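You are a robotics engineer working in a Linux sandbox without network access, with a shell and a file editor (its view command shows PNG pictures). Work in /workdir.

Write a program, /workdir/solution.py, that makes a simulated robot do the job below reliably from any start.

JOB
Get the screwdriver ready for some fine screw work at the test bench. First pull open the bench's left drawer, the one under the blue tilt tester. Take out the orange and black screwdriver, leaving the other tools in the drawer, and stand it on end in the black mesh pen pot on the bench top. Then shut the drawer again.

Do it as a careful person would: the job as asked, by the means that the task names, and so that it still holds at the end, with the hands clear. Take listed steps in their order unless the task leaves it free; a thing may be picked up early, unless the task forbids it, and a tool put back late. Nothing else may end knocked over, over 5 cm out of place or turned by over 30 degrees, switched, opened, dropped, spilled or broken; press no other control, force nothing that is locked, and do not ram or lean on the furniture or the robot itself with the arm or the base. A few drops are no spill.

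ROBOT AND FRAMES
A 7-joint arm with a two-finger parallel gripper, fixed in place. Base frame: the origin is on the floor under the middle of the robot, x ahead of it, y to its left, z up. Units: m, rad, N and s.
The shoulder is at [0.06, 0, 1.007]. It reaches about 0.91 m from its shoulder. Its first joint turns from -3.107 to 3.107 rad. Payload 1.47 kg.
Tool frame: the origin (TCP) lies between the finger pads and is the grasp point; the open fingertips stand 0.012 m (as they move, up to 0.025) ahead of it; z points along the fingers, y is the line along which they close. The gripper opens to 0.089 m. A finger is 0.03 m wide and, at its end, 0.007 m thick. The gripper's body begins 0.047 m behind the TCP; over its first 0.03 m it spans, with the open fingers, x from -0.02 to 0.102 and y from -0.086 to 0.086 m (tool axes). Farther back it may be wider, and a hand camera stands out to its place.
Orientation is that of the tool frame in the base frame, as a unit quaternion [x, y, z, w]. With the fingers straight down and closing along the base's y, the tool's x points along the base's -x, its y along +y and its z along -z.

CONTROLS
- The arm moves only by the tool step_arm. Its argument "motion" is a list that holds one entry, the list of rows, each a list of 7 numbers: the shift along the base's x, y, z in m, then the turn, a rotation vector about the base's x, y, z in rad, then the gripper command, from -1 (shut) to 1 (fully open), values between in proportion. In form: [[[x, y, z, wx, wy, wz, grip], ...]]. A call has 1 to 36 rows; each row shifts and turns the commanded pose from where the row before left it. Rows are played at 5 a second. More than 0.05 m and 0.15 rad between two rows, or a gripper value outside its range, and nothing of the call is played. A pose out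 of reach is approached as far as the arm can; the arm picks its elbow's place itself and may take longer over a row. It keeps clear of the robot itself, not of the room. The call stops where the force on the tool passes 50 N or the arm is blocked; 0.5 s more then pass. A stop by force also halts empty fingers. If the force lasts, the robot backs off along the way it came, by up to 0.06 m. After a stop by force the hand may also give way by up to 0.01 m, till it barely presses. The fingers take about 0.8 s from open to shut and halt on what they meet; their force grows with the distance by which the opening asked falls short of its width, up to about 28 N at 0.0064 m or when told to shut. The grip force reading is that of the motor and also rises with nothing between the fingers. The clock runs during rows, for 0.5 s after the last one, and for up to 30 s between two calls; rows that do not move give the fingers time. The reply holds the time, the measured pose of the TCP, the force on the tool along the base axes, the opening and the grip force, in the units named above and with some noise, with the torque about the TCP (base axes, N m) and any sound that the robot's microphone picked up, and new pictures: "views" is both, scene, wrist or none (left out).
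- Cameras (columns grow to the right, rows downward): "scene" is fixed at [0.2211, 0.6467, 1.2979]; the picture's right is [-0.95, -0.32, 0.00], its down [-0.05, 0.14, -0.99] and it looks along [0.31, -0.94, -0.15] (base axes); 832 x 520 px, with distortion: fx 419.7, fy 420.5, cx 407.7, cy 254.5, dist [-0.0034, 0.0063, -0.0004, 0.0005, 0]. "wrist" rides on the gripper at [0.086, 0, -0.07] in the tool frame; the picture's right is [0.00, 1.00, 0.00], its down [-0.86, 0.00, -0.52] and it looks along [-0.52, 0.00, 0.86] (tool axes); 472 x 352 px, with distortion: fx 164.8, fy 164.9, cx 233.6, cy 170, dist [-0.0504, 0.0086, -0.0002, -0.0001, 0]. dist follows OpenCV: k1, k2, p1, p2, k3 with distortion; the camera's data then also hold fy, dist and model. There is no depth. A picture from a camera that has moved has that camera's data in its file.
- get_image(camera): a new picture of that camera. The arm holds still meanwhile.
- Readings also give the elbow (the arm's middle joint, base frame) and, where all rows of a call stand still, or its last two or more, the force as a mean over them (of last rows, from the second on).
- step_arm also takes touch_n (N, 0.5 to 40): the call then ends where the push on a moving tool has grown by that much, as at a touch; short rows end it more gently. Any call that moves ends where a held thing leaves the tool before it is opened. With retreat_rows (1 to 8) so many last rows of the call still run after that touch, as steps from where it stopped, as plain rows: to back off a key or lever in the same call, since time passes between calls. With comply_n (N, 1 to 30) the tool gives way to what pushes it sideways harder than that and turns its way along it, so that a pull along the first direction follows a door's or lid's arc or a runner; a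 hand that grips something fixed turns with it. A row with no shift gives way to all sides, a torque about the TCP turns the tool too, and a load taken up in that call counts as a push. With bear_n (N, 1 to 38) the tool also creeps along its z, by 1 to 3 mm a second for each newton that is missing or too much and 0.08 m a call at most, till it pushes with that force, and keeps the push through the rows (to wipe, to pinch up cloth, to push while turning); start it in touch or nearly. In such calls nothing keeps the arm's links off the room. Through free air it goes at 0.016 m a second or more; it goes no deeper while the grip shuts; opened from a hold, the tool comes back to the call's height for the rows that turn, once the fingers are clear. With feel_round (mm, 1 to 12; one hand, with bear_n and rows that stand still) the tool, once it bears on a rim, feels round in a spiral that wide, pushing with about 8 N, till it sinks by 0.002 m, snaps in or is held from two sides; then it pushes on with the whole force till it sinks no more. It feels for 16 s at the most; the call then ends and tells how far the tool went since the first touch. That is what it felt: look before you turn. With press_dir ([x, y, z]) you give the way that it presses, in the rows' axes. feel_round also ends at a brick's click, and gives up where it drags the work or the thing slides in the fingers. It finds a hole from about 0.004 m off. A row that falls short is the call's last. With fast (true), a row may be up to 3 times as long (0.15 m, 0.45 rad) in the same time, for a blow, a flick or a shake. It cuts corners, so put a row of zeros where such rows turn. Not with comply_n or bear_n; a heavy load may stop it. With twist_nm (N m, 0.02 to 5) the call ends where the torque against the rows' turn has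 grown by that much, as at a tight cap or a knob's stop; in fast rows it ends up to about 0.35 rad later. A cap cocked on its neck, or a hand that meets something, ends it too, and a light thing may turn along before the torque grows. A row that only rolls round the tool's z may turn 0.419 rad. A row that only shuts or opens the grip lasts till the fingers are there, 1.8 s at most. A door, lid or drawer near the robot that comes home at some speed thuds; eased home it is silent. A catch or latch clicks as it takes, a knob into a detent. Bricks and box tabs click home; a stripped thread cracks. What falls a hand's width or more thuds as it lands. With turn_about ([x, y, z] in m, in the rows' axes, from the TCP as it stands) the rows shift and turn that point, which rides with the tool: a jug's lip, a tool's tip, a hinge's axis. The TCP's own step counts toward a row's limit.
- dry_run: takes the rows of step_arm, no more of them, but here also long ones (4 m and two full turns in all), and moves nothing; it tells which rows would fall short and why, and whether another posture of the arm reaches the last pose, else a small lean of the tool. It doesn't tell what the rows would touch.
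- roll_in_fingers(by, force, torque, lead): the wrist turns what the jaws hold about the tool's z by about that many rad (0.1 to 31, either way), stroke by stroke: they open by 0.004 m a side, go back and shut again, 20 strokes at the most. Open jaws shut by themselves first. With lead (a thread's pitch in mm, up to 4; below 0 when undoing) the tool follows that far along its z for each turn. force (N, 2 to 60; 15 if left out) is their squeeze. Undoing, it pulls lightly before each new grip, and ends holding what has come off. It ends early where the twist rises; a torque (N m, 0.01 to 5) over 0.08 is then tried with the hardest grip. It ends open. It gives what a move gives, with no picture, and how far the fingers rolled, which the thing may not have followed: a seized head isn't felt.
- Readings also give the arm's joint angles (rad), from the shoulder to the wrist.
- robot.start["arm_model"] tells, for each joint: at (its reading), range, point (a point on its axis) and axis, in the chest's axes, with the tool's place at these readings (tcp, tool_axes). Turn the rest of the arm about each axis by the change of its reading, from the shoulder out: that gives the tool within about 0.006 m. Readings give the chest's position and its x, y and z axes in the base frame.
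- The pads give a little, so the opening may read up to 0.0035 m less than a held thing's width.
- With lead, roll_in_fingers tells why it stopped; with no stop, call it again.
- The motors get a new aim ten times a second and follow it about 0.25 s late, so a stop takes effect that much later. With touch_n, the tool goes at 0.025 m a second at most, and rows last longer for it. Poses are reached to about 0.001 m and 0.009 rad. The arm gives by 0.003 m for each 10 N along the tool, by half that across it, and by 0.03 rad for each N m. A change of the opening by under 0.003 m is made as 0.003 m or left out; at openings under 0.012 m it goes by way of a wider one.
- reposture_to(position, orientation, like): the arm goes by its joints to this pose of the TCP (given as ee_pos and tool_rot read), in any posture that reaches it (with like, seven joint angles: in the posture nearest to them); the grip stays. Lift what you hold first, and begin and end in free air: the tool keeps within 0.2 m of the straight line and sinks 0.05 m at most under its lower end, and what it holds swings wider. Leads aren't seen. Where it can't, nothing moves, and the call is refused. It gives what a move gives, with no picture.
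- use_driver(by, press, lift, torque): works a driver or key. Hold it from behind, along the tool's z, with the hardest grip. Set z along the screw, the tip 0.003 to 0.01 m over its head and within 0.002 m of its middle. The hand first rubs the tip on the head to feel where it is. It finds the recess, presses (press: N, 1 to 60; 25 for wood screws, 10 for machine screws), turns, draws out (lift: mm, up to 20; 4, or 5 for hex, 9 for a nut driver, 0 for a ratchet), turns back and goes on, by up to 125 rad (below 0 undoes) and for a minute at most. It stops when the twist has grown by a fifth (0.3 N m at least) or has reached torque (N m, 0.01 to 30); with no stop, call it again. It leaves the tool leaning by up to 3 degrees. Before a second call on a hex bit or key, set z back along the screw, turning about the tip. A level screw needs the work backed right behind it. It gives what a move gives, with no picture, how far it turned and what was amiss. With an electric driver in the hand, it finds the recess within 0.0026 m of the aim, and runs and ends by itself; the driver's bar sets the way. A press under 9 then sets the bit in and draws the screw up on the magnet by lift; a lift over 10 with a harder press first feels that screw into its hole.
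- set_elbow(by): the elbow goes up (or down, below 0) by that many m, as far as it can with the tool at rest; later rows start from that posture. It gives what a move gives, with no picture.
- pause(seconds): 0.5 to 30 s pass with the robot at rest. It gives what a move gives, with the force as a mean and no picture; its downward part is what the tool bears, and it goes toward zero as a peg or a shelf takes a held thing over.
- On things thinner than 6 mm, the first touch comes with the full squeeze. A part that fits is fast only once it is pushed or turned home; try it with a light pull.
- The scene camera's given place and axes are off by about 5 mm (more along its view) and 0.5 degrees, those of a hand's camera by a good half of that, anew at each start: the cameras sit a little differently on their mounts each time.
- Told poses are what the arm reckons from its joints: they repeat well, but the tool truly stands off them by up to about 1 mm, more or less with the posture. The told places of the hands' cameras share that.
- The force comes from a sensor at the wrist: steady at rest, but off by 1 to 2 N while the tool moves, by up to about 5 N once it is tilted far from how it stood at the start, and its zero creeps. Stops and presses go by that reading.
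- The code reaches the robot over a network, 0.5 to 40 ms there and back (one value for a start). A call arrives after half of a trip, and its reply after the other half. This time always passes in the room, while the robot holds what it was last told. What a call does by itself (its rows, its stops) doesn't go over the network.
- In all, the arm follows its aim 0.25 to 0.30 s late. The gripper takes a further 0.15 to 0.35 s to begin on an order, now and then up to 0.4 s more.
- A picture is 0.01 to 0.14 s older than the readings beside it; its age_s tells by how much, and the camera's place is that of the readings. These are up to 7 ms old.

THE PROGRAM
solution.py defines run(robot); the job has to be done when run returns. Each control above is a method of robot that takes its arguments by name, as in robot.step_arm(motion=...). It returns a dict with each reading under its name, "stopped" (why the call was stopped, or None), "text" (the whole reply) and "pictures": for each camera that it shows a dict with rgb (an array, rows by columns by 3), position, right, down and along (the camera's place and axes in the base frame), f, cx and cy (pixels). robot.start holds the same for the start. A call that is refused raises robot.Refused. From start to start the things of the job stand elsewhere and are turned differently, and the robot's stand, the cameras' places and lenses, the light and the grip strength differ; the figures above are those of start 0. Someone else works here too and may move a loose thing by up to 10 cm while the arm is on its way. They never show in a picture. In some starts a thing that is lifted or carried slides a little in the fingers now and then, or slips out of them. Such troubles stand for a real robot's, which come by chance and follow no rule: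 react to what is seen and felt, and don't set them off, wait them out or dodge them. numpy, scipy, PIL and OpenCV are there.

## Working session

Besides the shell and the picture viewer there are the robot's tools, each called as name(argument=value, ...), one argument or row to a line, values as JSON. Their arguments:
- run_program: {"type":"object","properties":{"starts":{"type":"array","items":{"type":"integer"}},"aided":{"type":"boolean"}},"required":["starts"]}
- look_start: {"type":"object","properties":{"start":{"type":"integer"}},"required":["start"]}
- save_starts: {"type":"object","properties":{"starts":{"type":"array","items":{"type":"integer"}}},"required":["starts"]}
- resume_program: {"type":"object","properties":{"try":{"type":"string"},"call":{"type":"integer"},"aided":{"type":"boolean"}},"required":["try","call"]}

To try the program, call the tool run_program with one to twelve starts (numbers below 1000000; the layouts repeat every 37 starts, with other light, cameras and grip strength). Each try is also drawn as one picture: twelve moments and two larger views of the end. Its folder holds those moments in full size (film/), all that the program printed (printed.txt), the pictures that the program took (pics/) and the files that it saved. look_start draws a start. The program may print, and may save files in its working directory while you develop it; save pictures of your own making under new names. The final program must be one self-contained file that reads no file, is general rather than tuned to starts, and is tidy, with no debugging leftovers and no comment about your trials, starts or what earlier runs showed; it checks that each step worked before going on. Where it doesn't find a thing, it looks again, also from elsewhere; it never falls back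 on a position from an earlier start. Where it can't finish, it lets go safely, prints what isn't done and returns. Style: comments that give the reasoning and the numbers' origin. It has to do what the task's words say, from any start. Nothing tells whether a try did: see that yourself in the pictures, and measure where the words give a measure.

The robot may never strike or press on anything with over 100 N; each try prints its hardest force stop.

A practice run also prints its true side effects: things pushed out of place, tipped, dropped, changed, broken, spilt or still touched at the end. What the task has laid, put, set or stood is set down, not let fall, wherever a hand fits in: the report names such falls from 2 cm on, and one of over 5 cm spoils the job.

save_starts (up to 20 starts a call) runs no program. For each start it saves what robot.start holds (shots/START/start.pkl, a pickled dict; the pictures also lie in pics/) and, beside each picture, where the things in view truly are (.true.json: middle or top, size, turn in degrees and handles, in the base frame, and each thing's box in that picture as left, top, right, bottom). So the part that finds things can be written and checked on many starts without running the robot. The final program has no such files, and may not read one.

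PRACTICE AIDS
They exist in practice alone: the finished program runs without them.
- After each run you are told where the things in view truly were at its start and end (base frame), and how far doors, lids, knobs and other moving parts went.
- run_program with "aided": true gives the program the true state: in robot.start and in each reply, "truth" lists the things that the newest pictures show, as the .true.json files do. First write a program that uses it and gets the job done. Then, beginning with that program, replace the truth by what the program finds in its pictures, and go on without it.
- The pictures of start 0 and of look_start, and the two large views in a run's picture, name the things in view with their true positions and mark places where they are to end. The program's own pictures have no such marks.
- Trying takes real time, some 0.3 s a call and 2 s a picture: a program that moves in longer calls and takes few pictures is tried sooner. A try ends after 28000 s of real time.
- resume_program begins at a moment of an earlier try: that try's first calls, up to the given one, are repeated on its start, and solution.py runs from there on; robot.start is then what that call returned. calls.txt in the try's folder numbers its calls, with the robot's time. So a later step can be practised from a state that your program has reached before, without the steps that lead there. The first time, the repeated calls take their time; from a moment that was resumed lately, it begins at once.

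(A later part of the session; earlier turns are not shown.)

View /workdir/v/chk_022_start58.png

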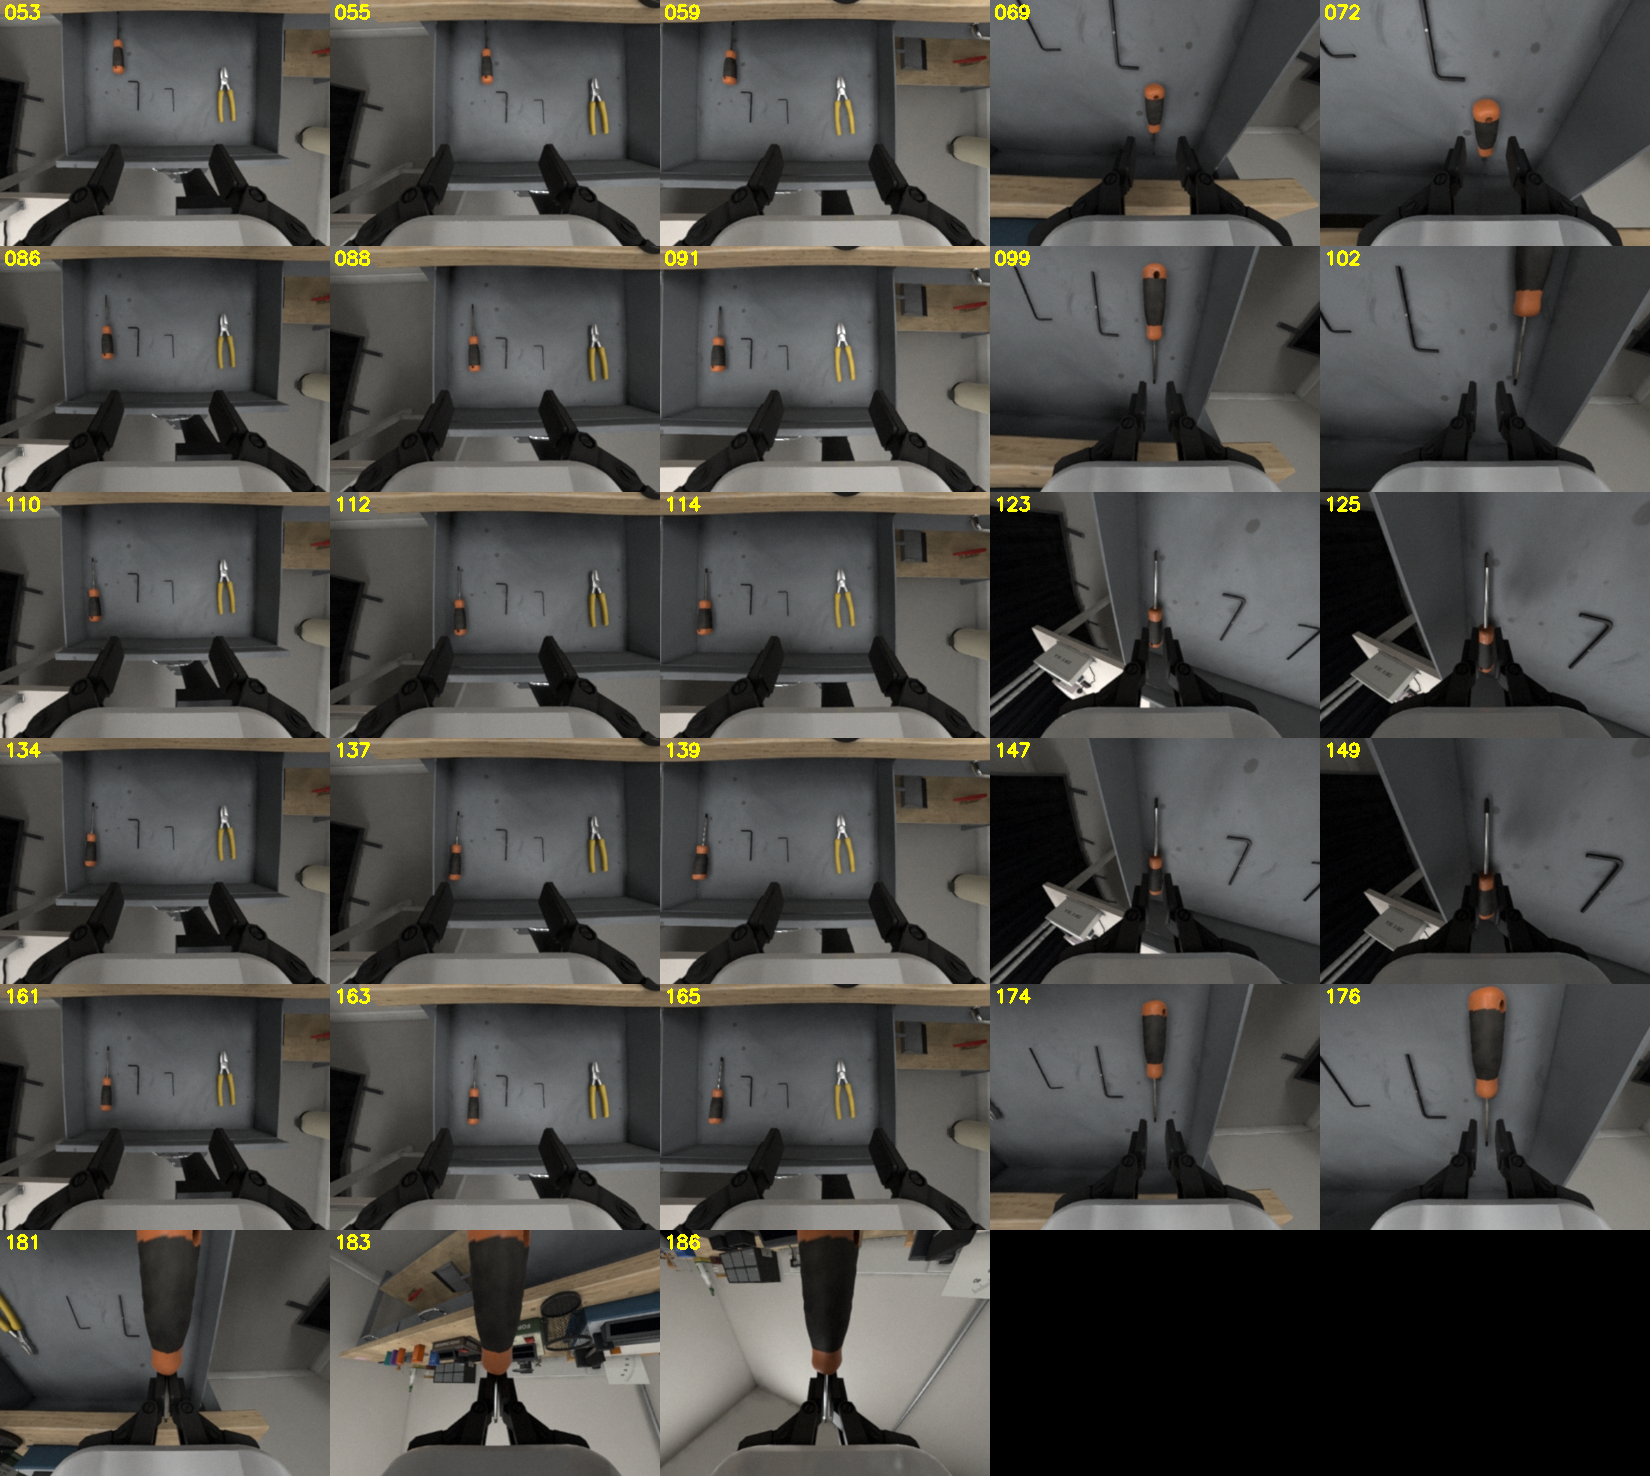

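View /workdir/v/chk_a.png

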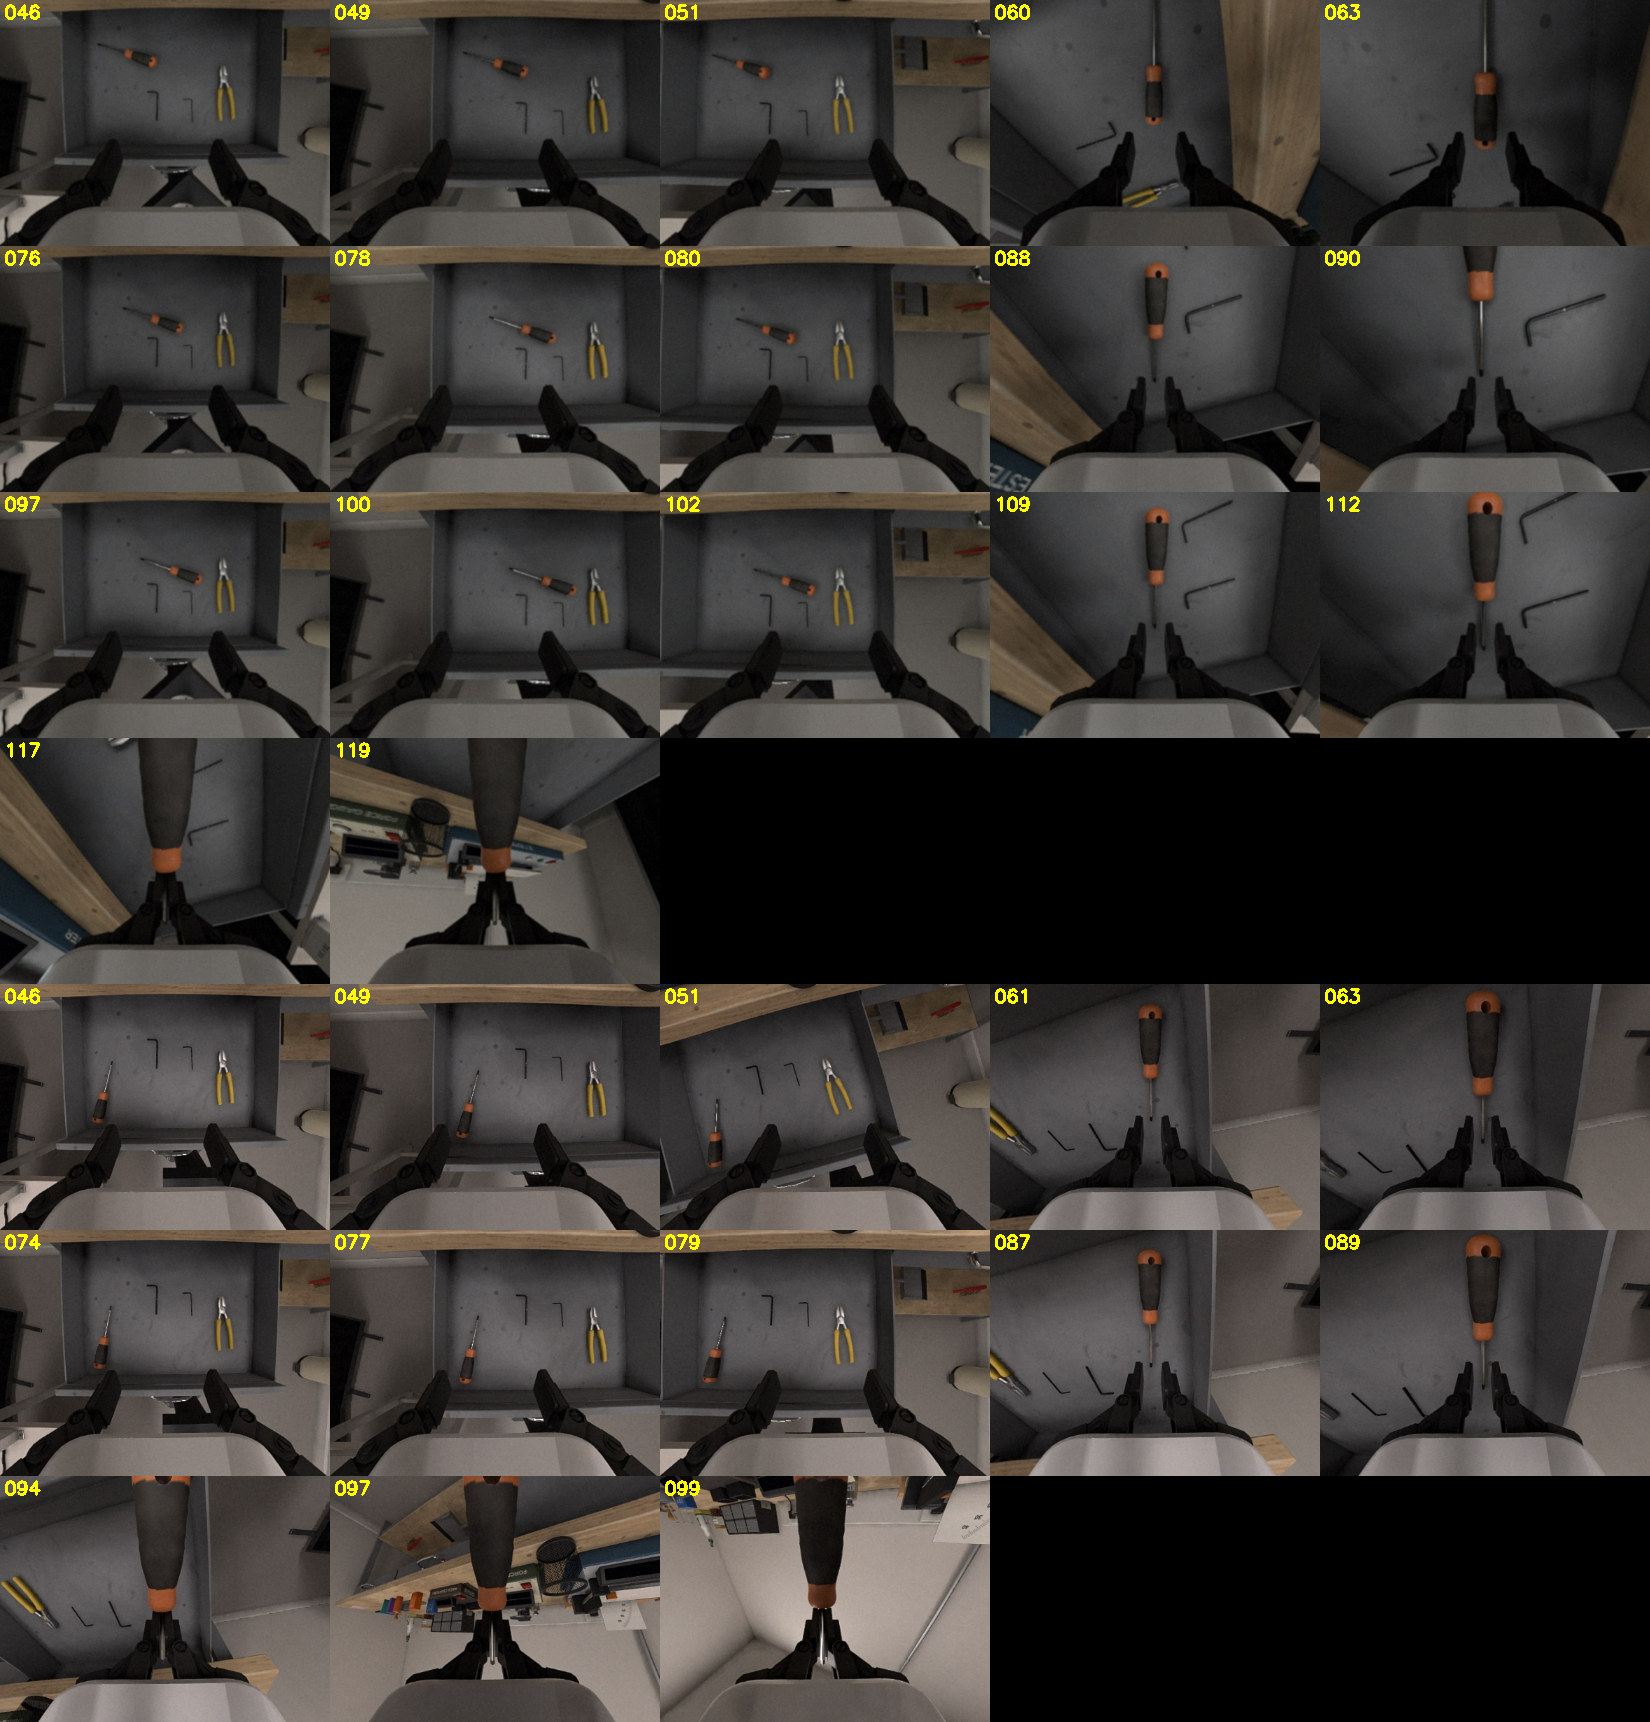

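View /workdir/v/chk_b.png

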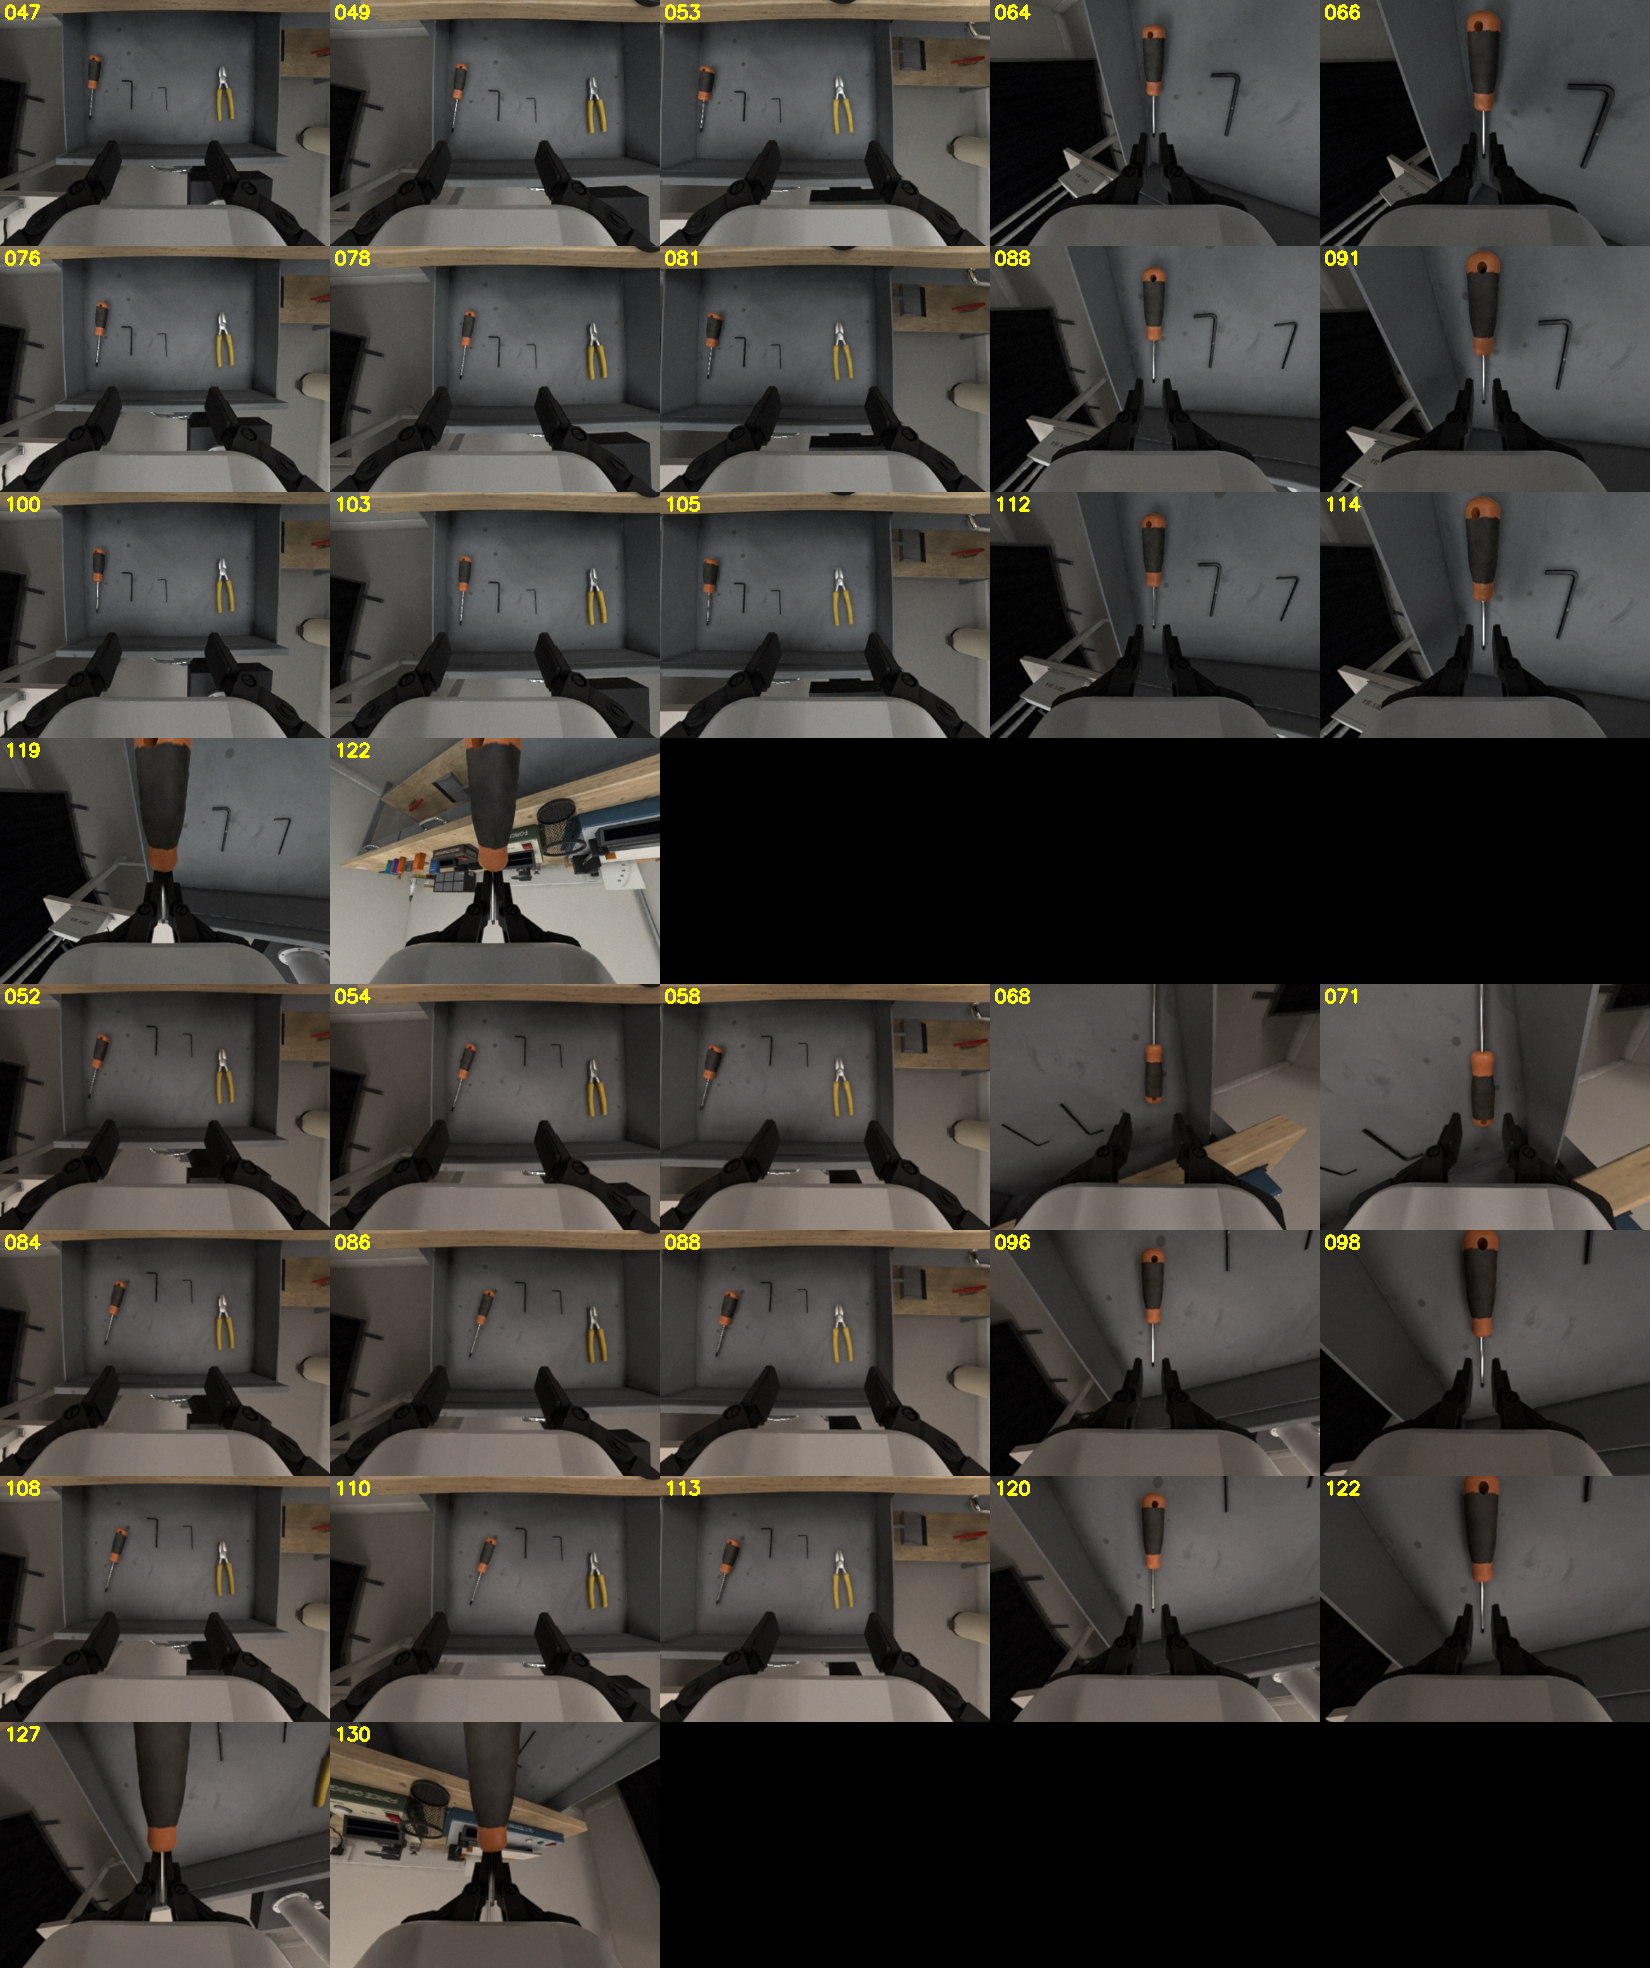

